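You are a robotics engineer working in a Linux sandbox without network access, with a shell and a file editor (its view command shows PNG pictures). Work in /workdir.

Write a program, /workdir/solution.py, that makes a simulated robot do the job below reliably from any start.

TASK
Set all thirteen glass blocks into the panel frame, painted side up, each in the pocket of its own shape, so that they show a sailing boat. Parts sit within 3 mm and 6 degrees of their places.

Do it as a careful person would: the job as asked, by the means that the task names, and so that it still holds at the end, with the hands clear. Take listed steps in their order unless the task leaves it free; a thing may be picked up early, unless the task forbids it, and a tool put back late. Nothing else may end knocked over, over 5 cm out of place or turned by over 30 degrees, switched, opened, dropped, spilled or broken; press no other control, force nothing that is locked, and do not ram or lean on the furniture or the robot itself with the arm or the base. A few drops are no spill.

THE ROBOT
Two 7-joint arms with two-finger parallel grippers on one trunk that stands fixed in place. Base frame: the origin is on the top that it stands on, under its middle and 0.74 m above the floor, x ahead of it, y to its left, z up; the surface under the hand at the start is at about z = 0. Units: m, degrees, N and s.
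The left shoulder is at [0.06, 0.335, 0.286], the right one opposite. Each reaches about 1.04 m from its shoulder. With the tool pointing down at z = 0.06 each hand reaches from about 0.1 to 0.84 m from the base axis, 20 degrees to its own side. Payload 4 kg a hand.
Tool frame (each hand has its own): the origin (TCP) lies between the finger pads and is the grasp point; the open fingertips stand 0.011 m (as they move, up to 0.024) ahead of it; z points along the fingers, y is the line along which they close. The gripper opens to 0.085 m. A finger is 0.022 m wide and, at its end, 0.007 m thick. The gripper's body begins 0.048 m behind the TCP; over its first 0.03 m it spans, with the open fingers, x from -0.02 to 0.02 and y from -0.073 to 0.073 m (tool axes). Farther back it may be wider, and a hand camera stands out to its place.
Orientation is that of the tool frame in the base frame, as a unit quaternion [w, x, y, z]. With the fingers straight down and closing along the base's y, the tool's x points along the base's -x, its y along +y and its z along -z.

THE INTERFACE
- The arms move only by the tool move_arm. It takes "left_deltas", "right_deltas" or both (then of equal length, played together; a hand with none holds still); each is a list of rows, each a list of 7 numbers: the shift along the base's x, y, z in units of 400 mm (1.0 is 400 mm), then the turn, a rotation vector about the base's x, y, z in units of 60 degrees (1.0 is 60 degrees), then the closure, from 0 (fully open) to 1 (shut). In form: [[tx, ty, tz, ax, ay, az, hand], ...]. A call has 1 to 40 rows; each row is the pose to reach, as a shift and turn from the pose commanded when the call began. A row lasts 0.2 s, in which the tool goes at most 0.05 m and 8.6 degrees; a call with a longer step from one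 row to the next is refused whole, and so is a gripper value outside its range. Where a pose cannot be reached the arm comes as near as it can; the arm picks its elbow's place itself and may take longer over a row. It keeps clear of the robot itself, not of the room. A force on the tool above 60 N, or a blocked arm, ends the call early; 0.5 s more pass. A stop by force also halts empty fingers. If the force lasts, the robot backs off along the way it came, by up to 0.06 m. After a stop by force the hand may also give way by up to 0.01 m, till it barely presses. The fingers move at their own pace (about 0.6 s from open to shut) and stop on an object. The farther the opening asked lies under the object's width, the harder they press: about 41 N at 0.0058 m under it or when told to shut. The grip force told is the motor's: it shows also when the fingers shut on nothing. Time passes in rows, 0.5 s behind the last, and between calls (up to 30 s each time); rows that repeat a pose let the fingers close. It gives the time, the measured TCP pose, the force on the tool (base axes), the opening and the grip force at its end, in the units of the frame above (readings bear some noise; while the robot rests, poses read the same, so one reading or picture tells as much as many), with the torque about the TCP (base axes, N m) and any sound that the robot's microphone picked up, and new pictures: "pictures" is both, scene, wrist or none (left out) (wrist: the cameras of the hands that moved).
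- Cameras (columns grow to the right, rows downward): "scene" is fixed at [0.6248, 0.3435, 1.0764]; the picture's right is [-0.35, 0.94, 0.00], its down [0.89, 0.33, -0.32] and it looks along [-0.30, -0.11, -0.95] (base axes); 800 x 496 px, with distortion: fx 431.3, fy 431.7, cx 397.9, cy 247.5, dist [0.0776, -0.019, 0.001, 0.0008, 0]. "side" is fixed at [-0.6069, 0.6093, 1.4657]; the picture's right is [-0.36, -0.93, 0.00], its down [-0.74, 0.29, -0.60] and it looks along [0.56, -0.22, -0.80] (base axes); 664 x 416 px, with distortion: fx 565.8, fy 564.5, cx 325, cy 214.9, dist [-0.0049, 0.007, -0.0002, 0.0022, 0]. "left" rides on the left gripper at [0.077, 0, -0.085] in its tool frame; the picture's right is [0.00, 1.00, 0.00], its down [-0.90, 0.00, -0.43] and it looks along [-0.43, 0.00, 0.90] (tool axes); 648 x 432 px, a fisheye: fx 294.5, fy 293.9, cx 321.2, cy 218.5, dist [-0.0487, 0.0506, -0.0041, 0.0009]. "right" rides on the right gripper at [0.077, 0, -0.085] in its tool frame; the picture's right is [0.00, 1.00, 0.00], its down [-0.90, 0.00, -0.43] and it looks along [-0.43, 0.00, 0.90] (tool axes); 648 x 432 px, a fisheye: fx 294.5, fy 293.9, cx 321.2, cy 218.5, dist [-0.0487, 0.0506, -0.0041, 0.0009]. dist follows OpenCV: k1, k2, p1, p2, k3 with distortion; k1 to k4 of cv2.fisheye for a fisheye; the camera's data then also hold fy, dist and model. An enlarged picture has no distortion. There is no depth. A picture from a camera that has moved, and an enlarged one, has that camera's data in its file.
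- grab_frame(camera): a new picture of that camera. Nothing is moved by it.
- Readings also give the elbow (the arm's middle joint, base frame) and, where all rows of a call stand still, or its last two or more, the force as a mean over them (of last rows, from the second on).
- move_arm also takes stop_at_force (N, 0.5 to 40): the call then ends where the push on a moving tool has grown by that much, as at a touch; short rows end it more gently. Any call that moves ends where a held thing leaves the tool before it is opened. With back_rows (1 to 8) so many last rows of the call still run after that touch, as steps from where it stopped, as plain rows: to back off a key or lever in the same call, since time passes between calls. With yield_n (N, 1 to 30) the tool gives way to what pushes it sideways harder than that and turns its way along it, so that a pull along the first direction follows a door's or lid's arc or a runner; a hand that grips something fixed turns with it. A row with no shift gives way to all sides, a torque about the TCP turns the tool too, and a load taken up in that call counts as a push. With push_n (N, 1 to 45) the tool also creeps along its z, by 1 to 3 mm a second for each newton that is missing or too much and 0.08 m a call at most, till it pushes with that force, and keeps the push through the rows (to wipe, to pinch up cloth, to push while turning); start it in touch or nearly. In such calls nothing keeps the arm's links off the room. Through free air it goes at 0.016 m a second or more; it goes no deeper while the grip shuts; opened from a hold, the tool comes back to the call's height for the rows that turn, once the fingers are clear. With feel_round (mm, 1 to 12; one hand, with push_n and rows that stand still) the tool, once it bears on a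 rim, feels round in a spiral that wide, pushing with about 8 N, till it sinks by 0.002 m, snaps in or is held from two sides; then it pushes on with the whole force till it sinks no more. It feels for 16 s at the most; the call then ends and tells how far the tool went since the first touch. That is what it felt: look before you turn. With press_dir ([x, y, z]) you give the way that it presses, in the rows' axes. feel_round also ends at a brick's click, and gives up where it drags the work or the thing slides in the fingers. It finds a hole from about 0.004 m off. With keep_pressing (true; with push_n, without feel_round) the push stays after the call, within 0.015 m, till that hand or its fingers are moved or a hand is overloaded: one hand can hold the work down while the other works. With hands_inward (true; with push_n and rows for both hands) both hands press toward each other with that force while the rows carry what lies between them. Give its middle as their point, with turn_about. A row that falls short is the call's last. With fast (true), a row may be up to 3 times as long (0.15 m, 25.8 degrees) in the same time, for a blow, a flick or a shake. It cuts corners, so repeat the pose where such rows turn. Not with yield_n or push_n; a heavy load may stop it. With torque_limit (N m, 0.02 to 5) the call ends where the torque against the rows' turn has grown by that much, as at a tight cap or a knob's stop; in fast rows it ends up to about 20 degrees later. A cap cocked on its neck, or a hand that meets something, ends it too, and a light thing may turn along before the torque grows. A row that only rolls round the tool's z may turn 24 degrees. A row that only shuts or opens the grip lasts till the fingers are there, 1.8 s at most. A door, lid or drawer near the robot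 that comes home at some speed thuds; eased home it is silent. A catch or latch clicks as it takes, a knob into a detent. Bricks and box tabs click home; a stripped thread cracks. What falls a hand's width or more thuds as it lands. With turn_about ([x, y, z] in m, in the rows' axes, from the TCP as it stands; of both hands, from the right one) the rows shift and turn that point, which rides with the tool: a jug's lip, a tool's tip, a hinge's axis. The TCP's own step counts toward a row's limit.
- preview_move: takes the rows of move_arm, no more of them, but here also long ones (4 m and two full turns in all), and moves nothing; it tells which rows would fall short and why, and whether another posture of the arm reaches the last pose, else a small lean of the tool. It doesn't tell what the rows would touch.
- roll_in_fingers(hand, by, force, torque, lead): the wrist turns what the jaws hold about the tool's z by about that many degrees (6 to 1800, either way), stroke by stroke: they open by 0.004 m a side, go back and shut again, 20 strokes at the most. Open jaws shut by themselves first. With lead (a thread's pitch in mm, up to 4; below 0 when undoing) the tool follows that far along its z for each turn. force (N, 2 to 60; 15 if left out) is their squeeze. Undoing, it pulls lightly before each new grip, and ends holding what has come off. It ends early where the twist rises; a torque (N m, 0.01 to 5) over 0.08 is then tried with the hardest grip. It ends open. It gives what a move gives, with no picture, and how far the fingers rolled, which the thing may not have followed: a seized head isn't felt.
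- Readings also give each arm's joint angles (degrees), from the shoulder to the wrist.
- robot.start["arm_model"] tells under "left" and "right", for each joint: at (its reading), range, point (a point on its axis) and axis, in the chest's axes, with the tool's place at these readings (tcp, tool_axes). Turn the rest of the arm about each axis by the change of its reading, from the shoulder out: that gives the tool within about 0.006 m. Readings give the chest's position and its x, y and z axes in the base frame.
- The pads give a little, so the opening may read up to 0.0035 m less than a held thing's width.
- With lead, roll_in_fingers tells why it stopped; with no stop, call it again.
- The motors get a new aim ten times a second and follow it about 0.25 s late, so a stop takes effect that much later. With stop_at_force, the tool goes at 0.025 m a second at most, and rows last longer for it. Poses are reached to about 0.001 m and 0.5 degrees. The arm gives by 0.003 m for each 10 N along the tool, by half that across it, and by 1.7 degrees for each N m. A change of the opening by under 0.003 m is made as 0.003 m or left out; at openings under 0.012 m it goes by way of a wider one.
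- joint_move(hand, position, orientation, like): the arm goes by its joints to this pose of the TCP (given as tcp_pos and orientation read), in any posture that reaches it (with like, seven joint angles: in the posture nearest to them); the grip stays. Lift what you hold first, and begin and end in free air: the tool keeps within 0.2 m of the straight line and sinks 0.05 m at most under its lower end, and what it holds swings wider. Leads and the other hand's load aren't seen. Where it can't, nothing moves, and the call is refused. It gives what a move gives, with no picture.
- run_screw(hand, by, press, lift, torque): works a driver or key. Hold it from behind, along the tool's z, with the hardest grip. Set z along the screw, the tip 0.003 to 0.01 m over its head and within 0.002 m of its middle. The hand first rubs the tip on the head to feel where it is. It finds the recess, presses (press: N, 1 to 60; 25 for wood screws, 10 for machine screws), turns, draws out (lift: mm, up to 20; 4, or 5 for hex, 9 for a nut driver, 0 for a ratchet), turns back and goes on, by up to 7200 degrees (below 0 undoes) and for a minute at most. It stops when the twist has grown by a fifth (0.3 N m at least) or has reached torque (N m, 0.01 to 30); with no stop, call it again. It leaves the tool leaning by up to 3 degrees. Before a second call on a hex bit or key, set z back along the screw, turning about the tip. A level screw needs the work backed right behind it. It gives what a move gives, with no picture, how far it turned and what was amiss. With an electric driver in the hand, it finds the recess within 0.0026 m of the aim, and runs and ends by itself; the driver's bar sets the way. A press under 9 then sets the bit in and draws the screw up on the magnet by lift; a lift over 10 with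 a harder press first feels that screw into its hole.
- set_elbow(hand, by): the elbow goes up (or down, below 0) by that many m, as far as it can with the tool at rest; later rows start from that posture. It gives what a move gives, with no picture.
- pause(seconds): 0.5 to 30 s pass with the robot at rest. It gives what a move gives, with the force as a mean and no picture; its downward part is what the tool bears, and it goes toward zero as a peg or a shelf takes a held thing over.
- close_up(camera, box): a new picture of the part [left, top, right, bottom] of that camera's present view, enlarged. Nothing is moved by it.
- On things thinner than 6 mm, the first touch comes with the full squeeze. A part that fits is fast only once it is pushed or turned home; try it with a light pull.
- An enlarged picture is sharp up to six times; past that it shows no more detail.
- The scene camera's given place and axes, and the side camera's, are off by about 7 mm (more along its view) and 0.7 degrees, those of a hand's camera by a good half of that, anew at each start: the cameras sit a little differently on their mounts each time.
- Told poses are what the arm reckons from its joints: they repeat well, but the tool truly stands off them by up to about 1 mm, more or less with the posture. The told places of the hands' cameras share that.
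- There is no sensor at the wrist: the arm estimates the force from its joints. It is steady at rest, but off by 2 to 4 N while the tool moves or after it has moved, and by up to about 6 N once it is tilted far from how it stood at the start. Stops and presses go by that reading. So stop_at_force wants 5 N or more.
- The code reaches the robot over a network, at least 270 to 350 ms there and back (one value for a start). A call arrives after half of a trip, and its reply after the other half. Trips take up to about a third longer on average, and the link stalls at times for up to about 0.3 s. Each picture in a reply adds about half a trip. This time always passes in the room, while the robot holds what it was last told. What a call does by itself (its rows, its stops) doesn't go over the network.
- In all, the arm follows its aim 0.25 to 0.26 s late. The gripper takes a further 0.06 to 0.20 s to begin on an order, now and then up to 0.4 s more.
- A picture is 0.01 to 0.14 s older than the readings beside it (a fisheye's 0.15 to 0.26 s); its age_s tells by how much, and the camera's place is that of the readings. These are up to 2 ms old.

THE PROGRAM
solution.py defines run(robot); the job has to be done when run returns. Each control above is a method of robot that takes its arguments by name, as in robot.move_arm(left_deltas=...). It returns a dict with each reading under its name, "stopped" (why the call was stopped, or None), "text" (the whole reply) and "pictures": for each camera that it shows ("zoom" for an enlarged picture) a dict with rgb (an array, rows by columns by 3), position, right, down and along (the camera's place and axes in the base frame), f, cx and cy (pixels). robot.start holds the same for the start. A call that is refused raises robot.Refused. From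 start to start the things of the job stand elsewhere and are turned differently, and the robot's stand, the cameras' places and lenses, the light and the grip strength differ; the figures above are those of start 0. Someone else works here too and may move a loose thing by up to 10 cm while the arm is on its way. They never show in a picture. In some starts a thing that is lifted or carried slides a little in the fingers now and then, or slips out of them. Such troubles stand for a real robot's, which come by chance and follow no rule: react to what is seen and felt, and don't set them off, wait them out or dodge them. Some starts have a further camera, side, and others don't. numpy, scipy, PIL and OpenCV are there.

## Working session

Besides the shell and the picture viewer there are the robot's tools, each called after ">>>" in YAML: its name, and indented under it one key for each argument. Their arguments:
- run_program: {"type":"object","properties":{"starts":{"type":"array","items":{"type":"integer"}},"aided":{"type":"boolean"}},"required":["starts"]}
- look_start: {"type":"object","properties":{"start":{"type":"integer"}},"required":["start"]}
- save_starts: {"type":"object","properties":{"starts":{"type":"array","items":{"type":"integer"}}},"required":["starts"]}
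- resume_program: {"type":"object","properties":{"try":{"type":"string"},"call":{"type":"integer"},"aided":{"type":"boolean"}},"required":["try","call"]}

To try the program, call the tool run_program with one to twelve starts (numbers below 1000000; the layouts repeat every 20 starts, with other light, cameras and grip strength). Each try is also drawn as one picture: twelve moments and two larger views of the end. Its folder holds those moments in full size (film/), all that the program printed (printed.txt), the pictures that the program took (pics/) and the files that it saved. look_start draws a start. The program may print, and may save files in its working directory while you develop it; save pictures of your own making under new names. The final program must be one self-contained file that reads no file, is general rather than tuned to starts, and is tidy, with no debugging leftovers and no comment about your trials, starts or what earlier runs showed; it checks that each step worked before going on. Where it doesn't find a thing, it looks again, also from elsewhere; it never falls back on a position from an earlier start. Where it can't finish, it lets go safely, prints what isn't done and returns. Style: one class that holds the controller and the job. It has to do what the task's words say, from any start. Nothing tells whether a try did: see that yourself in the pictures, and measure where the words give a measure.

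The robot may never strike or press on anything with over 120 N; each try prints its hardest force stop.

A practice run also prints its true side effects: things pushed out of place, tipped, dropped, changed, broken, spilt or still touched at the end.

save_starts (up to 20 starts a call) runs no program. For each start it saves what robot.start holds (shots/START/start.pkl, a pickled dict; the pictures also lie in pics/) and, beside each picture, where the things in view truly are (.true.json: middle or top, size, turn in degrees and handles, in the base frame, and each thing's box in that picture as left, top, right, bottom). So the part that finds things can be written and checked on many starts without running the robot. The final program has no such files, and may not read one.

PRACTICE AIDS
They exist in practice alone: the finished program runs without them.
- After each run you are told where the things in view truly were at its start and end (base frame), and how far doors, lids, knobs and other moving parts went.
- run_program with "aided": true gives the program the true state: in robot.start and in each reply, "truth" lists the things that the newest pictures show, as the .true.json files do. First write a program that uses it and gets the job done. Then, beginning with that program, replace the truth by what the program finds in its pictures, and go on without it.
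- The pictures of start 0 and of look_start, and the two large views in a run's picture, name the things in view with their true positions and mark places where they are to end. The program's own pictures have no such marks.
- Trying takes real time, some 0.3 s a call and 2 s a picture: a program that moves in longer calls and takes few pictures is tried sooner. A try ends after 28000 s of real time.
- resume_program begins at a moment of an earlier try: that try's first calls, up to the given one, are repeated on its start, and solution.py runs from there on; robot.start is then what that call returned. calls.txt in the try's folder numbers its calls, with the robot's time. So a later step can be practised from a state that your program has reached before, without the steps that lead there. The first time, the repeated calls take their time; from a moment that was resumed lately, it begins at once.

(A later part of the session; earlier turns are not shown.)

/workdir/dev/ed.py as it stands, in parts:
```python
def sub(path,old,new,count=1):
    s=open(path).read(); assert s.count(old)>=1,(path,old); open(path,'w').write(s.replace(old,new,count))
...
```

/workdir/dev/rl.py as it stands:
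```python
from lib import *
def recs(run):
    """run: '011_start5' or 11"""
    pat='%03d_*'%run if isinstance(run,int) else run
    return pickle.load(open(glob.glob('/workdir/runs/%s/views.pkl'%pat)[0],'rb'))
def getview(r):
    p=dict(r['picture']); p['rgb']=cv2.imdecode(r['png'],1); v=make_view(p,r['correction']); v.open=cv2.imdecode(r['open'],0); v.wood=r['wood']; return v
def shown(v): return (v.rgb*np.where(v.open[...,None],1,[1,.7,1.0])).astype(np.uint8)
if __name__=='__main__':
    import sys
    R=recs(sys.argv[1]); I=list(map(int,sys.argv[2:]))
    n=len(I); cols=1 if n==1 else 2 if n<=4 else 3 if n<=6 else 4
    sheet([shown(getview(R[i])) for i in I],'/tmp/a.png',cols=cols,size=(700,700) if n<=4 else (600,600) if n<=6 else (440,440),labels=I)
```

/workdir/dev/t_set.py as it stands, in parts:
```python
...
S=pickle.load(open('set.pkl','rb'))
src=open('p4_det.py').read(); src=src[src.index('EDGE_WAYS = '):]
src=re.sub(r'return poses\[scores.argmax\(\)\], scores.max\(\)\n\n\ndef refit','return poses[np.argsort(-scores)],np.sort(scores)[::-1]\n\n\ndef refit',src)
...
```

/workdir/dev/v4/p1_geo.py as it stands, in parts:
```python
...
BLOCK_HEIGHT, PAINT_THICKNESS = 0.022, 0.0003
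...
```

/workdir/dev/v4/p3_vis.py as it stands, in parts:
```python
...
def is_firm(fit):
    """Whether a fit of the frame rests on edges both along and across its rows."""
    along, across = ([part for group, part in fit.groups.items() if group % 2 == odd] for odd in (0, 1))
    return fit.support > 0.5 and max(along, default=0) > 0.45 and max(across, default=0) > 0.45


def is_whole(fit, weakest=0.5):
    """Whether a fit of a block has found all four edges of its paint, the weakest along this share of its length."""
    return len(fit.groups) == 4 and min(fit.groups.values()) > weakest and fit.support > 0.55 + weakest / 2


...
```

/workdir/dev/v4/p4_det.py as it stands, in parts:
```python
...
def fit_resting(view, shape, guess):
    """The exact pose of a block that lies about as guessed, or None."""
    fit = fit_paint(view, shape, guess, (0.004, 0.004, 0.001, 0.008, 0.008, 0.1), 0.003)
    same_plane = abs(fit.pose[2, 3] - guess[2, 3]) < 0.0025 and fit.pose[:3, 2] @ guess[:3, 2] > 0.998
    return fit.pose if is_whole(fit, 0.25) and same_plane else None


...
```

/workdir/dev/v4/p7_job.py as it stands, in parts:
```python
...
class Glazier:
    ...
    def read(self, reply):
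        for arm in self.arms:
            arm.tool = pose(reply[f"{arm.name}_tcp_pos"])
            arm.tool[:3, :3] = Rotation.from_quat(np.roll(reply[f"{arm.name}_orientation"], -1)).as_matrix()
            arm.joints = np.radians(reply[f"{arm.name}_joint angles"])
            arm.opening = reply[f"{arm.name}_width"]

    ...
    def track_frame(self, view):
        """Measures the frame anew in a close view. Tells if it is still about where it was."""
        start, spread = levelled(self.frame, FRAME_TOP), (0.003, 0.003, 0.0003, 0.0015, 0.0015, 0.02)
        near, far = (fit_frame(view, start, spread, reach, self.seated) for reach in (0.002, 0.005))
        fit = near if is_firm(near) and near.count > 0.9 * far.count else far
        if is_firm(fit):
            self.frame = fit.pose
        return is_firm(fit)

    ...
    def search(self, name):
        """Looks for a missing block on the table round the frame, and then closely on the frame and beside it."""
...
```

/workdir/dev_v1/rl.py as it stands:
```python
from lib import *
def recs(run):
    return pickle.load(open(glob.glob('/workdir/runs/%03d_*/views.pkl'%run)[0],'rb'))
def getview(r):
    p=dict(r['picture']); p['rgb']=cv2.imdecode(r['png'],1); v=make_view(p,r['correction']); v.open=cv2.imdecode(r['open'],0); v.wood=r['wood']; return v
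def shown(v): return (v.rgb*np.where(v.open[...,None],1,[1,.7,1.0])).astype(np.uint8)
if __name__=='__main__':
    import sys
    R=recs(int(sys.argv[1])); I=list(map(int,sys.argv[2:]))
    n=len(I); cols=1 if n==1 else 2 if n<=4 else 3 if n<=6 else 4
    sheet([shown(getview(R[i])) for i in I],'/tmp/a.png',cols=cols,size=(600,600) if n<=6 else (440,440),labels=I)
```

```bash
cd /workdir/dev; cat > tr.sh <<'EOF'
#!/bin/bash
# tr.sh RUN lo hi
awk -v a=$2 -v b=$3 '$1>=a && $1<=b' /workdir/runs/$1/trace.txt | grep -v -E "stand_back|= travel|joint_move|= in_reach|= is_free|look_at" | sed -E 's/ q \[[^]]*\]//; s/ +/ /g; s/ q=\[[^]]*\]//; s/^ ?([0-9]+) [0-9.]+/\1/' | cut -c1-${4:-190}
EOF
chmod +x tr.sh; ./tr.sh 019_start115 150 160; echo; ./tr.sh 019_start115 20 31; echo; ./tr.sh 019_start116 118 133 | grep -v "fit_resting.*None"
```

```text
150 take left <710.3 260.9 22.0 y63.9 t0.0> ns
151 move_arm left 4 [0.7105, 0.2621, 0.0706] w 0.0532 F [-0.5, 0.5, 0.0] g 0.0 
152 move_arm left 3 [0.7112, 0.2626, 0.0354] w 0.0532 F [0.1, 0.1, 0.2] g 0.1 
153 move_arm left 3 [0.7113, 0.2626, 0.0356] w 0.0389 F [0.4, 0.2, 0.5] g 22.5 
153 = take -> True 
154 move_arm left 23 [0.4602, 0.3856, 0.0793] w 0.0389 F [0.7, -1.4, -1.6] g 23.1 
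154 insert left cream <1.7 -0.0 13.4 y0.0 t180.0>
155 view 38 left zoom
155 paint cream fit(<459.1 388.6 65.8 y-47.3 t1.9> s=0.93 n=76 {0: 0.71, 1: 1.0, 2: 1.0, 3: 1.0})
155 = fit_held cream -> <459.1 388.6 65.8 y-47.3 t1.9> 
155 = fit_frame <413.8 328.4 15.0 y-47.7 t0.0> -> fit(<413.8 328.7 15.1 y-47.7 t0.0> s=0.92 n=70 {2: 1.0, 4: 1.0, 5: 1.0, 6: 1.0, 7: 0.54}) 
155 = fit_frame <413.8 328.4 15.0 y-47.7 t0.0> -> fit(<413.8 328.7 15.1 y-47.7 t0.0> s=0.92 n=70 {2: 1.0, 4: 1.0, 5: 1.0, 6: 1.0, 7: 0.54}) 
155 lower left <460.7 382.5 79.5 y65.0 t178.2> <460.7 383.5 42.5 y65.0 t178.2> 0.0041
156 move_arm left 3 [0.4607, 0.3832, 0.0531] w 0.0389 F [-0.8, 0.1, -0.3] g 22.8 
157 move_arm left 3 [0.4607, 0.3833, 0.0464] w 0.0389 F [-0.1, 0.4, -2.2] g 22.8 
157 = lower -> True 
157 let_go left cream <459.5 386.9 29.1 y-47.7 t0.0>
158 move_arm left 3 [0.4608, 0.3834, 0.0466] w 0.044 F [-0.1, 0.5, -1.6] g 0.0 
159 move_arm left 6 [0.4615, 0.3807, 0.127] w 0.044 F [-0.2, 0.9, 0.5] g 0.2 
159 verify left cream <459.5 386.9 29.1 y-47.7 t0.0> 0.0400
160 view 39 left zoom
160 paint cream fit(<459.5 387.6 29.0 y-47.6 t0.2> s=1.00 n=82 {0: 1.0, 1: 1.0, 2: 1.0, 3: 1.0})
160 = fit_resting cream -> <459.5 387.6 29.0 y-47.6 t0.2> 
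160 = fit_frame <413.8 328.7 15.0 y-47.7 t0.0> -> fit(<413.8 328.5 15.0 y-47.7 t0.0> s=0.89 n=78 {2: 1.0, 4: 1.0, 6: 1.0, 7: 0.23}) 
160 = fit_frame <413.8 328.7 15.0 y-47.7 t0.0> -> fit(<416.8 325.2 15.0 y-47.7 t0.0> s=0.86 n=87 {2: 1.0, 4: 0.94, 5: 0.0, 6: 1.0, 7: 1.0}) 
160 note cream <459.5 387.6 29.0 y-47.6 t0.2> (array([-5.04, 0.62, -0.02]), array([-0.01, -0.17, 0.09]))
160 = verify -> True 
160 = insert -> True 
160 = direct_plan cream -> None 
160 = relay_plan cream -> None (1.1s)
160 = direct_plan yellow -> plan(left kind=[0, 180.0, 0.0, 0.0] gcost=0.18 turn=77 b=0 l=0 gap=0.053 cost=0.49 goal=<509.1 332.2 29.0 y132.3 t0.0>) 
160 transfer yellow plan(left kind=[0, 180.0, 0.0, 0.0] gcost=0.18 turn=77 b=0 l=0 gap=0.053 cost=0.49 goal=<509.1 332.2 29.0 y132.3 t0.0>)

20 move_arm right 4 [0.5657, 0.172, 0.0686] w 0.0431 F [-1.0, 0.9, -2.3] g 0.1 
21 move_arm right 3 [0.5653, 0.171, 0.0336] w 0.0431 F [-1.9, 0.4, 0.4] g 0.1 
22 move_arm right 3 [0.5653, 0.171, 0.0339] w 0.0288 F [-1.5, 0.3, 0.2] g 22.8 
22 = take -> True 
23 move_arm right 23 [0.3053, 0.329, 0.0774] w 0.0288 F [-1.7, -0.6, -1.9] g 22.7 
23 insert right navy <-1.6 -0.0 11.5 y0.0 t180.0>
24 view 11 right zoom
24 paint navy fit(<307.0 327.5 61.7 y-47.3 t1.4> s=0.65 n=65 {0: 0.59, 1: 0.67, 2: 0.61, 3: 0.82})
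24 paint navy fit(<306.9 327.6 61.3 y-47.3 t1.4> s=0.62 n=62 {0: 0.48, 1: 0.72, 2: 0.58, 3: 0.82})
24 paint navy fit(<307.4 327.0 62.6 y-47.7 t2.5> s=0.61 n=61 {0: 0.28, 1: 0.78, 2: 0.64, 3: 0.94})
24 paint navy fit(<307.2 327.2 62.2 y-47.6 t2.1> s=0.62 n=62 {0: 0.28, 1: 0.83, 2: 0.64, 3: 0.94})
24 paint navy fit(<306.6 327.9 62.4 y-47.3 t3.7> s=0.61 n=61 {0: 0.83, 1: 0.89, 2: 0.58, 3: 0.0})
24 paint navy fit(<306.9 327.7 61.3 y-47.3 t1.3> s=0.63 n=63 {0: 0.45, 1: 0.72, 2: 0.58, 3: 0.94})
24 paint navy fit(<306.9 327.6 61.5 y-47.2 t1.4> s=0.69 n=69 {0: 0.62, 1: 0.78, 2: 0.61, 3: 0.88})
24 paint navy fit(<306.9 327.6 61.4 y-47.2 t1.4> s=0.65 n=65 {0: 0.55, 1: 0.72, 2: 0.58, 3: 0.88})
24 paint navy fit(<306.8 327.7 61.4 y-47.2 t1.1> s=0.64 n=64 {0: 0.52, 1: 0.78, 2: 0.58, 3: 0.82})
24 paint navy fit(<305.3 329.8 61.1 y-45.8 t23.8> s=0.68 n=68 {0: 0.45, 1: 0.83, 2: 0.67, 3: 0.94})
24 paint navy fit(<307.5 326.9 62.9 y-47.8 t3.0> s=0.63 n=63 {0: 0.24, 1: 0.83, 2: 0.67, 3: 1.0})
24 paint navy fit(<307.2 327.2 62.3 y-47.6 t1.9> s=0.59 n=59 {0: 0.28, 1: 0.78, 2: 0.64, 3: 0.82})
24 paint navy fit(<307.2 327.2 62.2 y-47.5 t2.1> s=0.63 n=63 {0: 0.31, 1: 0.94, 2: 0.61, 3: 0.88})
24 paint navy fit(<305.3 329.8 60.9 y-45.8 t24.1> s=0.70 n=70 {0: 0.52, 1: 1.0, 2: 0.61, 3: 0.88})
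24 paint navy fit(<306.9 327.6 61.4 y-47.2 t1.5> s=0.69 n=69 {0: 0.62, 1: 0.72, 2: 0.61, 3: 0.94})
24 paint navy fit(<310.1 324.5 60.3 y-46.6 t13.0> s=0.57 n=57 {0: 0.34, 1: 0.5, 2: 0.58, 3: 1.0})
24 paint navy fit(<309.6 325.3 58.1 y-46.0 t17.8> s=0.59 n=59 {0: 0.48, 1: 0.5, 2: 0.56, 3: 0.94})
24 paint navy fit(<307.4 327.0 62.5 y-47.7 t3.0> s=0.63 n=63 {0: 0.24, 1: 0.83, 2: 0.67, 3: 1.0})
24 paint navy fit(<310.3 324.2 61.1 y-46.8 t12.0> s=0.65 n=65 {0: 0.48, 1: 0.5, 2: 0.69, 3: 1.0})
24 paint navy fit(<305.2 329.9 60.6 y-45.8 t24.6> s=0.68 n=68 {0: 0.55, 1: 0.89, 2: 0.67, 3: 0.71})
24 paint navy fit(<307.0 327.7 60.9 y-47.9 t2.4> s=0.63 n=63 {0: 0.24, 1: 0.94, 2: 0.61, 3: 1.0})
24 paint navy fit(<309.7 325.1 58.6 y-46.0 t16.9> s=0.57 n=57 {0: 0.38, 1: 0.5, 2: 0.56, 3: 1.0})
24 paint navy fit(<307.9 326.4 65.1 y-47.9 t0.8> s=0.66 n=66 {0: 0.24, 1: 0.94, 2: 0.69, 3: 1.0})
24 = fit_held navy -> <307.9 326.4 65.1 y-47.9 t0.8> 
24 = fit_frame <412.5 328.0 15.0 y-47.4 t0.0> -> fit(<413.1 329.0 15.3 y-47.4 t0.0> s=0.99 n=148 {0: 1.0, 4: 0.98, 5: 1.0, 6: 1.0, 7: 1.0}) 
24 = fit_frame <412.5 328.0 15.0 y-47.4 t0.0> -> fit(<413.1 329.0 15.3 y-47.4 t0.0> s=0.99 n=148 {0: 1.0, 4: 0.98, 5: 1.0, 6: 1.0, 7: 1.0}) 
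24 lower right <304.9 331.3 78.8 y143.7 t179.4> <304.6 331.5 41.8 y143.7 t179.4> 0.0010
25 move_arm right 3 [0.3046, 0.3315, 0.0526] w 0.0288 F [-0.6, -0.2, 0.0] g 22.6 
26 move_arm right 3 [0.304, 0.3322, 0.0515] w 0.0288 F [-0.7, -0.2, -1.4] g 22.3 STOP stopped in row 3 (right hand): the force on the tool changed by as much as was asked; the commanded pose
27 move_arm(feel_round) right 2 [0.3063, 0.33, 0.0446] w 0.0288 F [-0.3, 1.4, -0.6] g 22.4 STOP stopped in row 2 (right hand): it sank and bears again, or is held from two sides; the command
27 = lower -> True 
27 let_go right navy <307.2 329.0 29.4 y-47.4 t0.0>
28 move_arm right 3 [0.3063, 0.33, 0.0446] w 0.0339 F [-0.4, 1.1, -0.8] g 0.1 
29 move_arm right 6 [0.3048, 0.3315, 0.1242] w 0.0339 F [-0.6, -0.3, -1.4] g 0.1 
29 verify right navy <307.2 329.0 29.4 y-47.4 t0.0> 0.0400
30 view 12 right zoom
30 paint navy fit(<307.3 328.9 29.2 y-47.7 t0.1> s=1.00 n=100 {0: 1.0, 1: 1.0, 2: 1.0, 3: 1.0})
30 = fit_resting navy -> <307.3 328.9 29.2 y-47.7 t0.1> 
30 = fit_frame <413.1 329.0 15.0 y-47.4 t0.0> -> fit(<412.9 329.0 15.4 y-47.4 t0.1> s=0.99 n=237 {0: 1.0, 3: 1.0, 4: 1.0, 5: 1.0, 6: 1.0, 7: 0.96}) 
30 = fit_frame <413.1 329.0 15.0 y-47.4 t0.0> -> fit(<412.9 329.0 15.4 y-47.4 t0.1> s=0.99 n=237 {0: 1.0, 3: 1.0, 4: 1.0, 5: 1.0, 6: 1.0, 7: 0.96}) 
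30 note navy <307.3 328.9 29.2 y-47.7 t0.1> SEATED (array([ 0.37, 0.14, -0.33]), array([ 0. , -0.11, -0.3 ]))
30 = verify -> True 
30 = insert -> True (0.5s)
30 = direct_plan teal -> plan(left kind=[0, 0.0, 8.0, 0.0] gcost=0.35 turn=143 b=0 l=0 gap=0.031 cost=1.02 goal=<354.2 277.6 29.5 y-47.4 t0.1>) 
30 transfer teal plan(left kind=[0, 0.0, 8.0, 0.0] gcost=0.35 turn=143 b=0 l=0 gap=0.031 cost=1.02 goal=<354.2 277.6 29.5 y-47.4 t0.1>)

118 move_arm right 4 [0.6009, -0.2844, 0.0658] w 0.0589 F [0.4, 1.3, 0.3] g 0.0 
119 move_arm right 3 [0.6042, -0.2868, 0.0315] w 0.0589 F [1.5, 0.7, 2.0] g 0.1 
120 move_arm right 3 [0.6043, -0.2867, 0.0317] w 0.0448 F [1.8, 0.9, 2.3] g 40.1 
120 = take -> True 
121 move_arm right 23 [0.3512, -0.1351, 0.0761] w 0.0448 F [1.7, 0.0, -1.5] g 39.9 
121 insert right right sky <-1.1 0.0 9.5 y0.0 t172.0>
122 view 29 right zoom
122 paint right sky fit(<353.8 -140.7 60.2 y-89.1 t4.2> s=0.91 n=93 {0: 0.61, 1: 1.0, 2: 0.93, 3: 1.0})
122 paint right sky fit(<354.5 -140.1 57.8 y-86.0 t6.9> s=0.82 n=84 {0: 0.67, 1: 0.59, 2: 0.96, 3: 1.0})
122 paint right sky fit(<354.1 -139.0 59.1 y-85.8 t7.5> s=0.79 n=81 {0: 0.5, 1: 0.59, 2: 0.96, 3: 1.0})
122 paint right sky fit(<354.6 -144.2 58.0 y-88.7 t2.8> s=0.59 n=60 {0: 0.39, 1: 1.0, 2: 0.93, 3: 0.0})
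122 paint right sky fit(<353.8 -140.8 60.2 y-89.1 t4.2> s=0.91 n=93 {0: 0.61, 1: 1.0, 2: 0.93, 3: 1.0})
122 paint right sky fit(<354.1 -139.1 59.0 y-85.8 t7.6> s=0.82 n=84 {0: 0.67, 1: 0.56, 2: 1.0, 3: 1.0})
122 paint right sky fit(<354.2 -141.7 59.1 y-89.4 t5.3> s=0.89 n=91 {0: 0.5, 1: 1.0, 2: 0.93, 3: 1.0})
122 paint right sky fit(<354.5 -140.4 57.6 y-86.2 t6.3> s=0.81 n=83 {0: 0.56, 1: 0.63, 2: 0.96, 3: 1.0})
122 paint right sky fit(<354.5 -140.0 57.8 y-85.9 t7.1> s=0.78 n=80 {0: 0.67, 1: 0.41, 2: 1.0, 3: 1.0})
122 paint right sky fit(<353.9 -137.5 59.9 y-86.1 t6.2> s=0.60 n=61 {0: 0.61, 1: 0.48, 2: 0.96, 3: 0.34})
122 paint right sky fit(<353.9 -138.6 59.4 y-85.6 t8.3> s=0.77 n=79 {0: 0.56, 1: 0.44, 2: 1.0, 3: 1.0})
122 paint right sky fit(<354.2 -141.7 59.1 y-89.4 t5.3> s=0.90 n=92 {0: 0.56, 1: 1.0, 2: 0.93, 3: 1.0})
122 paint right sky fit(<353.5 -142.6 61.4 y-86.8 t4.1> s=0.66 n=67 {0: 0.78, 1: 1.0, 2: 0.93, 3: 0.0})
122 paint right sky fit(<353.9 -140.9 60.1 y-89.1 t4.3> s=0.93 n=95 {0: 0.72, 1: 1.0, 2: 0.93, 3: 1.0})
122 = fit_held right sky -> <353.9 -140.9 60.1 y-89.1 t4.3> 
122 = fit_frame <330.2 -61.7 15.0 y-87.5 t0.0> -> fit(<330.6 -61.6 15.3 y-87.6 t0.1> s=0.94 n=137 {1: 1.0, 4: 1.0, 5: 0.79, 6: 0.94, 7: 1.0}) 
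122 = fit_frame <330.2 -61.7 15.0 y-87.5 t0.0> -> fit(<330.6 -61.6 15.3 y-87.6 t0.0> s=0.94 n=137 {1: 1.0, 4: 1.0, 5: 0.79, 6: 0.94, 7: 1.0}) 
122 lower right <348.8 -133.7 82.8 y-78.1 t176.5> <349.1 -135.4 45.8 y-78.1 t176.5> 0.0010
123 move_arm right 3 [0.3488, -0.136, 0.0563] w 0.0448 F [2.2, 1.0, 0.3] g 39.9 
124 move_arm right 3 [0.3495, -0.1344, 0.0471] w 0.0448 F [1.0, -0.8, 0.9] g 39.6 
124 = lower -> True 
124 let_go right right sky <352.0 -139.9 29.4 y-87.6 t0.1>
125 move_arm right 3 [0.3493, -0.1346, 0.0467] w 0.0499 F [0.6, -1.0, 1.4] g 0.0 
126 move_arm right 6 [0.3484, -0.1304, 0.1272] w 0.0499 F [-0.1, 1.0, -0.1] g 0.0 
126 verify right right sky <352.0 -139.9 29.4 y-87.6 t0.1> 0.0400
127 view 30 right zoom
127 paint aqua fit(<348.3 -146.2 21.8 y8.3 t0.1> s=0.57 n=49 {0: 1.0, 1: 0.0, 2: 0.21, 3: 0.95})
127 paint cream fit(<343.9 -182.8 22.2 y91.9 t0.2> s=0.56 n=46 {0: 0.0, 1: 1.0, 2: 0.62, 3: 0.6})
127 look_for right sky <352.0 -139.9 29.4 y-87.6 t0.1>
129 move_arm right 3 [0.3345, -0.109, 0.1794] w 0.0848 F [1.2, -1.0, -1.4] g 0.1 
130 view 31 right zoom
130 = fit_frame <330.6 -61.6 15.0 y-87.6 t0.0> -> fit(<330.5 -61.4 15.3 y-87.6 t0.0> s=0.89 n=491 {0: 1.0, 1: 1.0, 2: 1.0, 3: 1.0, 4: 0.92, 5: 0.73, 6: 0.87, 7: 0.83}) 
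130 = fit_frame <330.6 -61.6 15.0 y-87.6 t0.0> -> fit(<330.5 -61.4 15.3 y-87.6 t0.0> s=0.89 n=491 {0: 1.0, 1: 1.0, 2: 1.0, 3: 1.0, 4: 0.92, 5: 0.73, 6: 0.87, 7: 0.83}) 
130 paint right sky fit(<353.3 -141.2 29.7 y-85.5 t0.1> s=0.60 n=61 {0: 1.0, 1: 0.0, 2: 0.86, 3: 0.66})
130 paint aqua fit(<361.5 -140.4 22.0 y92.7 t0.0> s=0.74 n=64 {0: 1.0, 1: 1.0, 2: 0.0, 3: 0.84})
130 paint right sky fit(<338.1 -233.4 21.9 y-129.1 t0.0> s=0.56 n=57 {0: 1.0, 1: 0.26, 2: 0.11, 3: 1.0})
130 paint pale blue fit(<342.1 -236.6 20.9 y159.8 t0.4> s=1.00 n=120 {0: 1.0, 1: 1.0, 2: 1.0, 3: 1.0})
130 = fit_resting pale blue -> <342.1 -236.6 20.9 y159.8 t0.4> 
130 note pale blue <342.1 -236.6 20.9 y159.8 t0.4> 
132 view 32 right zoom
132 = fit_frame <330.5 -61.4 15.0 y-87.6 t0.0> -> fit(<330.6 -61.6 15.0 y-87.6 t0.0> s=0.88 n=419 {0: 1.0, 1: 1.0, 4: 0.83, 5: 0.79, 6: 0.94, 7: 0.85}) 
132 = fit_frame <330.5 -61.4 15.0 y-87.6 t0.0> -> fit(<330.6 -61.6 15.0 y-87.6 t0.0> s=0.88 n=419 {0: 1.0, 1: 1.0, 4: 0.83, 5: 0.79, 6: 0.94, 7: 0.85}) 
132 paint right sky fit(<350.5 -139.2 28.5 y-82.5 t0.2> s=0.77 n=79 {0: 0.67, 1: 0.96, 2: 0.43, 3: 1.0})
132 = fit_resting right sky -> <350.5 -139.2 28.5 y-82.5 t0.2> 
```

```bash
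cd /workdir/dev; cat > t.py <<'EOF'
import re,glob,numpy as np
rows=[]
for f in sorted(glob.glob('/workdir/runs/01[2-57-9]_*/trace.txt')):
    L=[l for l in open(f) if '= fit_frame' in l or 'view ' in l]
    for v,a,b in zip(L,L[1:],L[2:]):
        if 'zoom' in v and 'fit_frame' in a and 'fit_frame' in b and int(a.split()[0])>28:
            P=[]
            for l in(a,b):
                m=re.search(r'fit_frame <(\S+) (\S+) \S+ y(\S+) \S+> -> fit\(<(\S+) (\S+) (\S+) y(\S+) t(\S+)> s=(\S+) n=(\d+) (\{.*\})',l); g=m.groups()
                x=list(map(float,g[:10])); P.append((np.hypot(x[3]-x[0],x[4]-x[1]),x[8],int(x[9]),eval(g[10])))
            rows.append((f.split('/')[-2],v.split()[3],P))
def firm(p):
    g=p[3]; return p[1]>.5 and all(max([v for k,v in g.items() if k%2==o],default=0)>.45 for o in(0,1))
print(len(rows),'near not firm',sum(not firm(P[0]) for *_,P in rows))
for r,v,(n,f) in rows:
    c=n if firm(n) and n[2]>.9*f[2] else f
    if c[0]>1.5 or not firm(c): print(r,v,'NEAR' if c is n else 'FAR','firm' if firm(c) else 'weak','| %.1f %.2f %d'%n[:3],n[3],'| %.1f %.2f %d'%f[:3],f[3] if f[3]!=n[3] else '')
EOF
python3 t.py | grep -v 018_start100 | sed 's/: /:/g; s/, / /g' | cut -c1-230; python3 rl.py 019_start116 29 30 31 32
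```

```text
Traceback (most recent call last):
  File "/workdir/dev/t.py", line 9, in <module>
    m=re.search(r'fit_frame <(\S+) (\S+) \S+ y(\S+) \S+> -> fit\(<(\S+) (\S+) (\S+) y(\S+) t(\S+)> s=(\S+) n=(\d+) (\{.*\})',l); g=m.groups()
                                                                                                                                   ^^^^^^^^
AttributeError: 'NoneType' object has no attribute 'groups'
```

View /tmp/a.png

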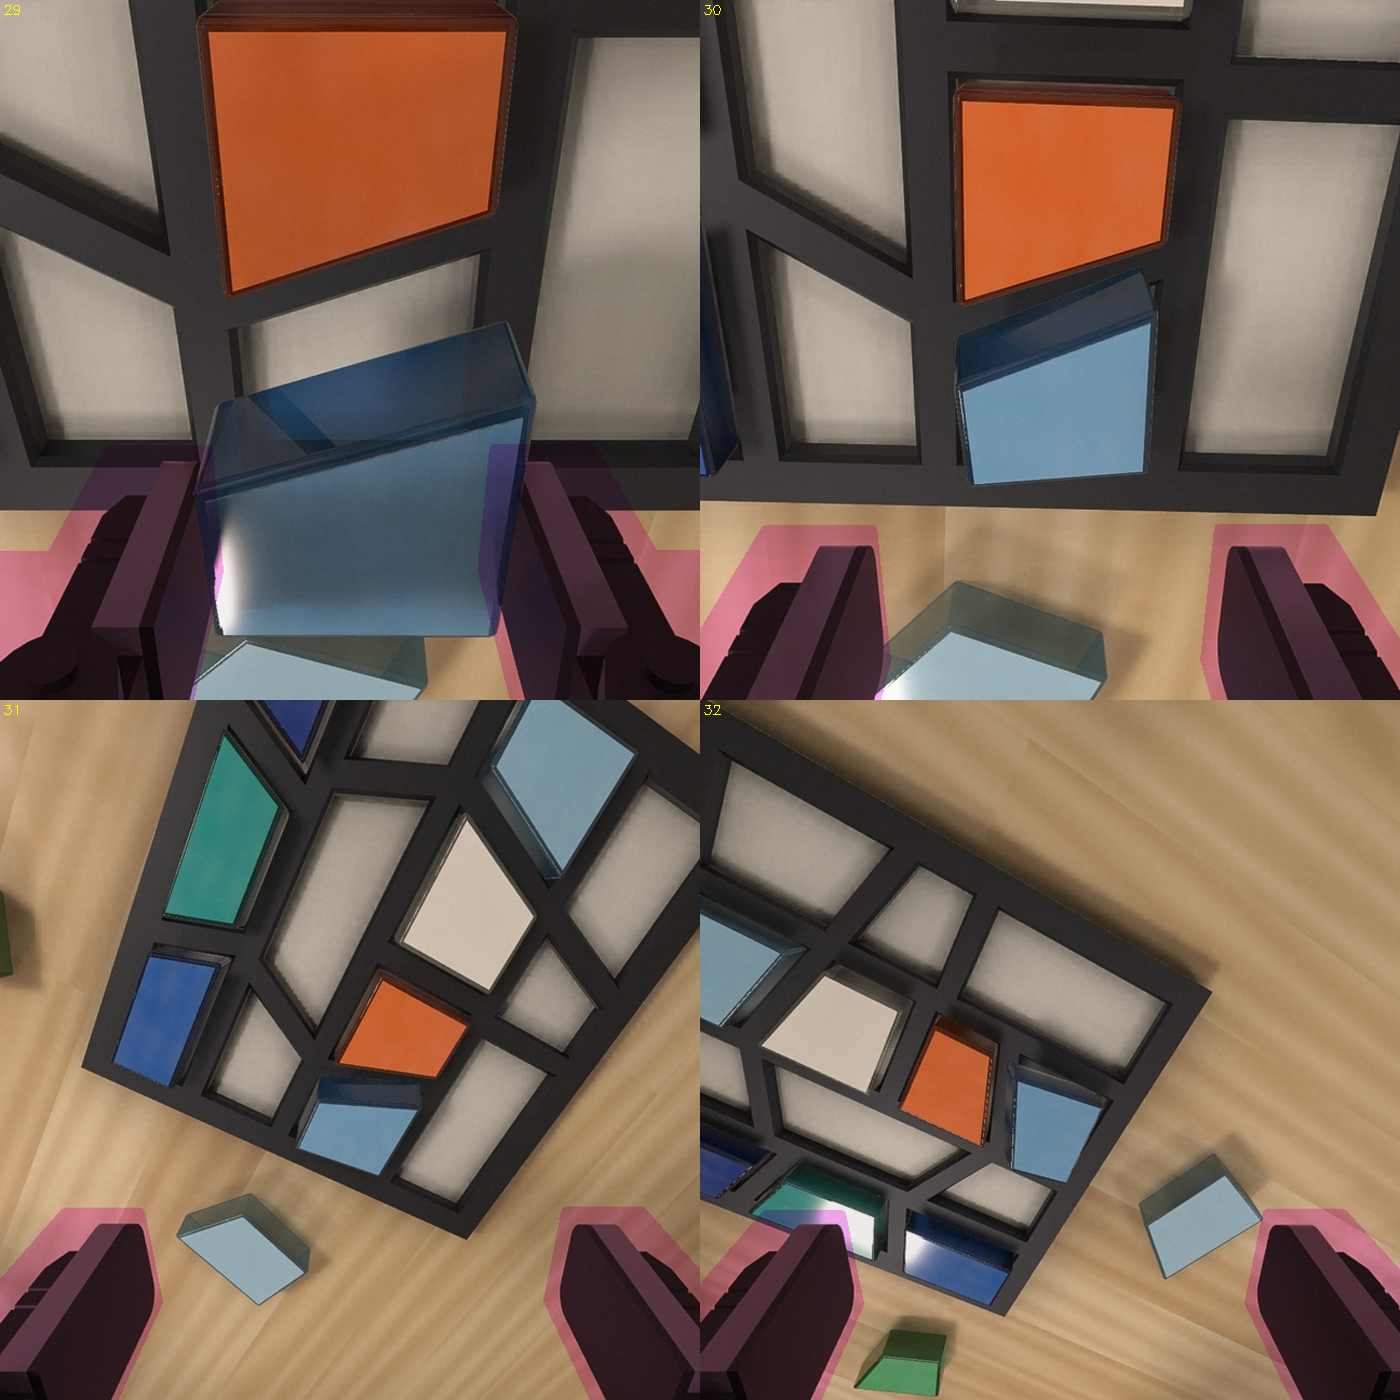

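```bash
cd /workdir/dev; sed -i 's/L=\[l for l in open(f) if .= fit_frame. in l or/L=[l for l in open(f) if "= fit_frame <" in l or/; s/01\[2-57-9\]/01[3-57-9]/' t.py; python3 t.py | grep -v 018_start100 | sed 's/: /:/g; s/, / /g' | cut -c1-230; cat t_h4.py | head -30
```

```text
from drops import *
H=pickle.load(open('held.pkl','rb'))
def d(a,b): t=twist_of(inverse(a)@b); return np.r_[t[:3]*1000,np.degrees(t[3:])].round(1)
fp=fit_paint; last=[]
def fit_paint(*a): r=fp(*a); last.append(r); return r
import lib; lib.fit_paint=fit_paint
n=0; none=0; weak=0
for i,h in enumerate(H):
    v=getview(h['rec']); sh=SHAPES[h['name']]; last.clear()
    P=fit_held(v,sh,h['guess']); f=last[-1]
    if P is None: none+=1; continue
    e=d(h['guess'],P); weak+=len(last)>42
    if np.linalg.norm(e[:3])>3.2 or np.abs(e[3:]).max()>3.5:
        n+=1; print(i,h['run'],h['v'],h['name'],h['k'],len(last),'| %.2f %.2f'%(f.support,min(f.groups.values())),e)
print(n,len(H),'none',none,'weak',weak)Traceback (most recent call last):
  File "/workdir/dev/t.py", line 9, in <module>
    m=re.search(r'fit_frame <(\S+) (\S+) \S+ y(\S+) \S+> -> fit\(<(\S+) (\S+) (\S+) y(\S+) t(\S+)> s=(\S+) n=(\d+) (\{.*\})',l); g=m.groups()
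                                                                                                                                   ^^^^^^^^
AttributeError: 'NoneType' object has no attribute 'groups'
```

```bash
cd /workdir/dev; grep -h "= fit_frame" ../runs/019_start110/trace.txt | sed -n 12,13p; grep -h "= fit_frame" ../runs/013_start34/trace.txt | sed -n 12,13p; sed -i "s/<(\\\\S+) (\\\\S+) \\\\S+ y(\\\\S+) \\\\S+> -> fit/<(\\\\S+) (\\\\S+) \\\\S+ y(\\\\S+) \\\\S+> +-> fit/" t.py; python3 - <<'EOF'
s=open('/workdir/dev/t.py').read()
s=s.replace("; g=m.groups()\n","\n                if not m: print('??',f,l[:150]); break\n                g=m.groups()\n").replace("            rows.append(","            if len(P)==2: rows.append(")
open('/workdir/dev/t.py','w').write(s)
EOF
python3 t.py | grep -v 018_start100 | sed 's/: /:/g; s/, / /g' | cut -c1-230 | tail -40
```

```text
 15   40.8   = fit_frame <430.4 278.2 15.0 y-128.7 t0.0> -> fit(<422.8 274.6 10.6 y-128.8 t0.3> s=0.95 n=908 {0: 1.0, 1: 1.0, 3: 1.0, 4: 0.95, 5: 0.87, 6: 0.97, 7: 0.94}) 
 15   40.8   = fit_frame <422.8 274.6 10.6 y-128.8 t0.3> -> fit(<422.8 274.6 10.6 y-128.8 t0.3> s=0.95 n=908 {0: 1.0, 1: 1.0, 3: 1.0, 4: 0.95, 5: 0.87, 6: 0.97, 7: 0.94}) 
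 33   90.8         = fit_frame <433.8 446.8 15.0 y55.1 t0.0> -> fit(<433.9 447.0 14.9 y55.2 t0.1> s=0.97 n=223 e=0.16 {0: 1.0, 4: 1.0, 5: 1.0, 6: 0.83, 7: 0.98}) 
 33   90.8         = fit_frame <433.8 446.8 15.0 y55.1 t0.0> -> fit(<433.9 447.0 14.9 y55.2 t0.1> s=0.97 n=223 e=0.15 {0: 1.0, 4: 1.0, 5: 1.0, 6: 0.83, 7: 0.98}) 
018_start108 53 FAR weak | 0.0 1.00 30 {0:1.0} | 0.0 1.00 30 
018_start109 16 FAR weak | 0.0 0.00 0 {} | 0.0 0.00 0 
018_start109 23 NEAR firm | 2.1 0.99 176 {3:1.0 4:1.0 5:1.0 6:1.0 7:0.98} | 2.1 0.99 176 
018_start109 39 FAR weak | 0.0 0.00 0 {} | 0.0 0.00 0 
019_start100 24 NEAR firm | 1.6 0.91 95 {0:1.0 4:0.79 5:1.0 6:0.94 7:1.0} | 1.6 0.91 95 
019_start100 30 NEAR firm | 2.0 1.00 207 {4:1.0 5:1.0 6:0.98 7:1.0} | 2.0 1.00 207 
019_start100 54 NEAR firm | 1.7 1.00 27 {0:1.0 4:1.0 6:1.0 7:1.0} | 1.7 1.00 27 
019_start100 62 NEAR firm | 1.6 0.83 97 {0:1.0 1:1.0 4:1.0 5:0.0 6:0.9 7:0.3} | 1.6 0.83 97 
019_start110 29 NEAR firm | 1.8 0.92 130 {4:0.84 5:0.96 6:0.93 7:1.0} | 1.8 0.92 130 
019_start110 35 NEAR firm | 1.6 1.00 57 {2:1.0 4:1.0 6:1.0 7:1.0} | 1.6 1.00 57 
019_start111 14 NEAR firm | 2.1 0.94 166 {0:1.0 1:1.0 4:0.8 5:1.0 6:1.0 7:1.0} | 2.1 0.94 166 
019_start111 22 NEAR firm | 2.6 0.97 161 {4:0.91 5:0.92 6:1.0 7:1.0} | 2.6 0.97 163 {4:0.91 5:0.93 6:1.0 7:1.0}
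019_start111 33 NEAR firm | 1.6 0.94 125 {4:0.85 5:0.95 6:1.0 7:1.0} | 1.6 0.94 125 
019_start111 39 NEAR firm | 1.7 1.00 56 {2:1.0 4:1.0 6:1.0 7:1.0} | 1.7 1.00 56 
019_start111 48 NEAR firm | 1.8 1.00 50 {0:1.0 4:1.0 6:1.0 7:1.0} | 1.8 1.00 50 
019_start111 52 FAR weak | 0.1 1.00 27 {0:1.0} | 0.1 1.00 27 
019_start112 50 NEAR firm | 1.8 1.00 28 {0:1.0 4:1.0 6:1.0 7:1.0} | 1.8 1.00 28 
019_start112 58 FAR weak | 0.9 0.32 19 {1:1.0 4:1.0 5:0.0 6:0.0 7:0.0} | 0.9 0.32 19 
019_start113 14 FAR firm | 1.1 0.20 16 {1:1.0 4:0.0 5:0.0 6:0.31 7:0.0} | 4.2 0.96 68 {1:1.0 4:0.94 5:1.0 6:1.0 7:0.91}
019_start113 22 NEAR firm | 3.3 0.98 166 {3:1.0 4:0.89 5:1.0 6:1.0 7:1.0} | 3.3 0.98 166 
019_start113 43 NEAR firm | 2.4 1.00 52 {4:1.0 5:1.0 6:1.0 7:1.0} | 2.4 1.00 52 
019_start113 46 NEAR firm | 2.5 1.00 50 {0:1.0 4:1.0 5:1.0 6:1.0 7:1.0} | 2.5 1.00 50 
019_start113 57 FAR firm | 1.2 0.08 5 {3:1.0 4:0.0 5:0.0 6:0.0 7:0.09} | 2.6 0.69 51 {2:1.0 3:1.0 4:1.0 5:0.0 6:0.9 7:0.0}
019_start114 11 NEAR firm | 1.6 0.85 118 {0:1.0 4:0.98 5:0.89 6:0.38 7:0.95} | 1.6 0.86 119 {0:1.0 4:0.98 5:0.89 6:0.42 7:0.95}
019_start114 50 FAR weak | 0.1 1.00 24 {0:1.0} | 0.2 1.00 24 
019_start114 57 FAR weak | 0.6 0.21 13 {1:1.0 2:1.0 4:0.19 5:0.0 6:0.0 7:0.5} | 2.0 0.23 14 {1:1.0 2:1.0 4:0.0 5:0.82 6:0.0 7:0.0}
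019_start115 17 NEAR firm | 1.7 0.95 101 {0:1.0 4:0.97 5:1.0 6:0.81 7:1.0} | 1.7 0.95 101 
019_start115 20 NEAR firm | 2.1 0.98 149 {4:0.97 5:1.0 6:0.98 7:0.98} | 2.1 0.98 149 
019_start115 39 FAR firm | 0.2 0.89 78 {2:1.0 4:1.0 6:1.0 7:0.23} | 4.6 0.86 87 {2:1.0 4:0.94 5:0.0 6:1.0 7:1.0}
019_start115 41 FAR firm | 1.6 0.69 56 {2:1.0 4:0.18 5:0.0 6:0.86 7:1.0} | 4.2 0.88 74 {2:1.0 4:0.3 5:1.0 6:1.0 7:0.77}
019_start115 49 FAR weak | 0.1 1.00 26 {2:1.0} | 0.1 1.00 26 
019_start115 52 FAR weak | 0.0 1.00 21 {0:1.0} | 0.0 1.00 21 
019_start116 20 NEAR firm | 1.9 0.98 175 {4:0.93 5:1.0 6:1.0 7:0.98} | 1.9 0.98 175 
019_start116 23 NEAR firm | 1.6 0.98 229 {3:1.0 4:0.95 5:0.98 6:0.98 7:1.0} | 1.6 0.98 229 
019_start116 50 NEAR firm | 1.8 1.00 59 {0:1.0 1:1.0 4:1.0 6:1.0 7:1.0} | 1.8 1.00 59 
019_start116 54 FAR weak | 0.0 1.00 24 {0:1.0} | 0.0 1.00 24 
019_start116 61 FAR weak | 0.9 0.32 24 {0:1.0 1:1.0 4:0.0 5:0.0 6:0.09 7:0.92} | 0.9 0.32 24 
019_start118 50 FAR weak | 0.3 1.00 26 {0:1.0} | 0.3 1.00 26 
019_start119 15 NEAR firm | 2.5 0.99 374 {0:1.0 1:1.0 3:1.0 4:0.98 5:1.0 6:0.97 7:1.0} | 2.5 0.99 374 
019_start119 19 NEAR firm | 2.0 0.94 143 {0:1.0 1:1.0 4:0.83 5:1.0 6:0.97 7:1.0} | 2.0 0.93 143 {0:1.0 1:1.0 4:0.81 5:1.0 6:0.97 7:1.0}
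```

```bash
cd /workdir/dev; python3 - <<'EOF'
s=open('/workdir/dev/t.py').read()
s=s.replace("n=(\\d+) (\\{.*\\})","n=(\\d+).*? (\\{.*\\})")
s=s[:s.index('for r,v,(n,f) in rows')]+'''for r,v,(n,f) in rows:
    c=n if firm(n) and n[2]>.9*f[2] else f
    if c is f and firm(f) and r!='018_start100': print(r,v,'| %.1f %.2f %d'%n[:3],'firm' if firm(n) else 'weak','| %.1f %.2f %d'%f[:3],f[3])
S=[]
for f in sorted(glob.glob('/workdir/runs/01[3-9]_*/trace.txt')):
    L=open(f).read().split('\\n')
    for i,l in enumerate(L):
        if ' note ' in l and 'SEATED' in l:
            name=re.search(r'note (.*?) <',l).group(1)
            p=[x for x in L[i-8:i] if 'paint '+name in x]
            if p:
                m=re.search(r's=(\\S+) .*(\\{.*\\})',p[-1]); S.append((float(m.group(1)),min(eval(m.group(2)).values()),name))
a=np.array([s[:2] for s in S]); print(len(S),[(t,(a[:,0]<t).sum()) for t in(.75,.8,.85,.9)],[(t,(a[:,1]<t).sum()) for t in(.4,.5,.6,.7)]); print(sorted(S)[:25])
'''
open('/workdir/dev/t.py','w').write(s)
EOF
python3 t.py | sed 's/: /:/g; s/, / /g' | cut -c1-700 | tail -40
```

```text
1613 near not firm 142
013_start37 36 | 0.6 0.85 71 weak | 2.2 1.00 83 {2:1.0 4:1.0 6:1.0 7:1.0}
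014_start42 72 | 1.4 0.52 180 weak | 3.3 0.92 311 {2:1.0 3:1.0 4:0.81 5:0.82 6:1.0 7:0.98}
014_start42 79 | 2.0 0.70 57 firm | 3.1 0.94 74 {4:1.0 5:1.0 6:1.0 7:0.29}
015_start42 27 | 0.0 0.00 0 weak | 3.7 0.79 78 {2:0.23 4:1.0 5:0.96 6:1.0}
015_start42 78 | 1.3 0.32 18 weak | 2.8 0.91 53 {0:1.0 1:1.0 4:1.0 6:0.43 7:0.92}
015_start48 104 | 0.4 0.63 39 firm | 1.4 0.97 61 {3:1.0 4:1.0 5:1.0 6:1.0 7:0.83}
019_start113 14 | 1.1 0.20 16 weak | 4.2 0.96 68 {1:1.0 4:0.94 5:1.0 6:1.0 7:0.91}
019_start113 57 | 1.2 0.08 5 weak | 2.6 0.69 51 {2:1.0 3:1.0 4:1.0 5:0.0 6:0.9 7:0.0}
019_start115 39 | 0.2 0.89 78 weak | 4.6 0.86 87 {2:1.0 4:0.94 5:0.0 6:1.0 7:1.0}
019_start115 41 | 1.6 0.69 56 firm | 4.2 0.88 74 {2:1.0 4:0.3 5:1.0 6:1.0 7:0.77}
582 [(0.75 np.int64(1)) (0.8 np.int64(1)) (0.85 np.int64(3)) (0.9 np.int64(3))] [(0.4 np.int64(1)) (0.5 np.int64(3)) (0.6 np.int64(3)) (0.7 np.int64(4))]
[(0.7 0.46 'red') (0.82 0.38 'navy') (0.84 0.45 'navy') (0.91 0.67 'cream') (0.95 0.81 'pale blue') (0.97 0.82 'navy') (0.98 0.88 'navy') (0.98 0.89 'blue') (0.98 0.89 'navy') (0.98 0.89 'teal') (0.99 0.97 'navy') (0.99 0.98 'red') (1.0 1.0 'aqua') (1.0 1.0 'aqua') (1.0 1.0 'aqua') (1.0 1.0 'aqua') (1.0 1.0 'aqua') (1.0 1.0 'aqua') (1.0 1.0 'aqua') (1.0 1.0 'aqua') (1.0 1.0 'aqua') (1.0 1.0 'aqua') (1.0 1.0 'aqua') (1.0 1.0 'aqua') (1.0 1.0 'aqua')]
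```

```bash
cd /workdir/dev; cat mkheld.py; python3 - <<'EOF'
from ed import *
sub('p7_job.py','''        fit = near if is_firm(near) and near.count > 0.9 * far.count else far
''','''        fit = far if far.count > 1.1 * near.count and min(far.groups.values()) > 0.2 else near
''')
sub('p4_det.py','''    return fit.pose if is_whole(fit, 0.25) and same_plane else None
''','''    # Above the table a block may well lie aslant, so its edges have to fit better.
    return fit.pose if is_whole(fit, 0.25 if guess[2, 3] < BLOCK_HEIGHT + 0.003 else 0.55) and same_plane else None
''')
EOF
```

```text
from drops import *
out=[]
for f in sorted(sum((glob.glob('/workdir/runs/%s*/trace.txt'%p) for p in sys.argv[1:]),[])):
    run=f.split('/')[-2]; R=recs(run); v=None; grip=None; pend=None
    for l in open(f):
        t=l[11:].strip()
        m=re.match(r'insert (left|right) (.*?) <(\S+) (\S+) (\S+) y(\S+) t(\S+)>',t)
        if m: arm,name=m.group(1),m.group(2); g=[float(x) for x in m.groups()[2:]]; k=0
        m=re.match(r'transfer .* kind=\[(.*?)\]',t)
        if m: kind=list(eval(m.group(1))); kind=kind if len(kind)==4 else [0]+kind
        m=re.match(r'view (\d+)',t)
        if m: v=int(m.group(1))
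        if t.startswith('= fit_held'):
            G=pose(np.array(g[:3])/1000)@pose(turn=(0,0,np.radians(kind[1])))@pose(turn=(np.radians(kind[3]),np.radians(kind[2]),0))@POINTING_DOWN
            out.append(dict(run=run,v=v,name=name,guess=R[v]['arms'][arm][0]@inverse(G),k=k,rec=R[v],res=t)); k+=1
pickle.dump(out,open('held.pkl','wb')); print(len(out))
```

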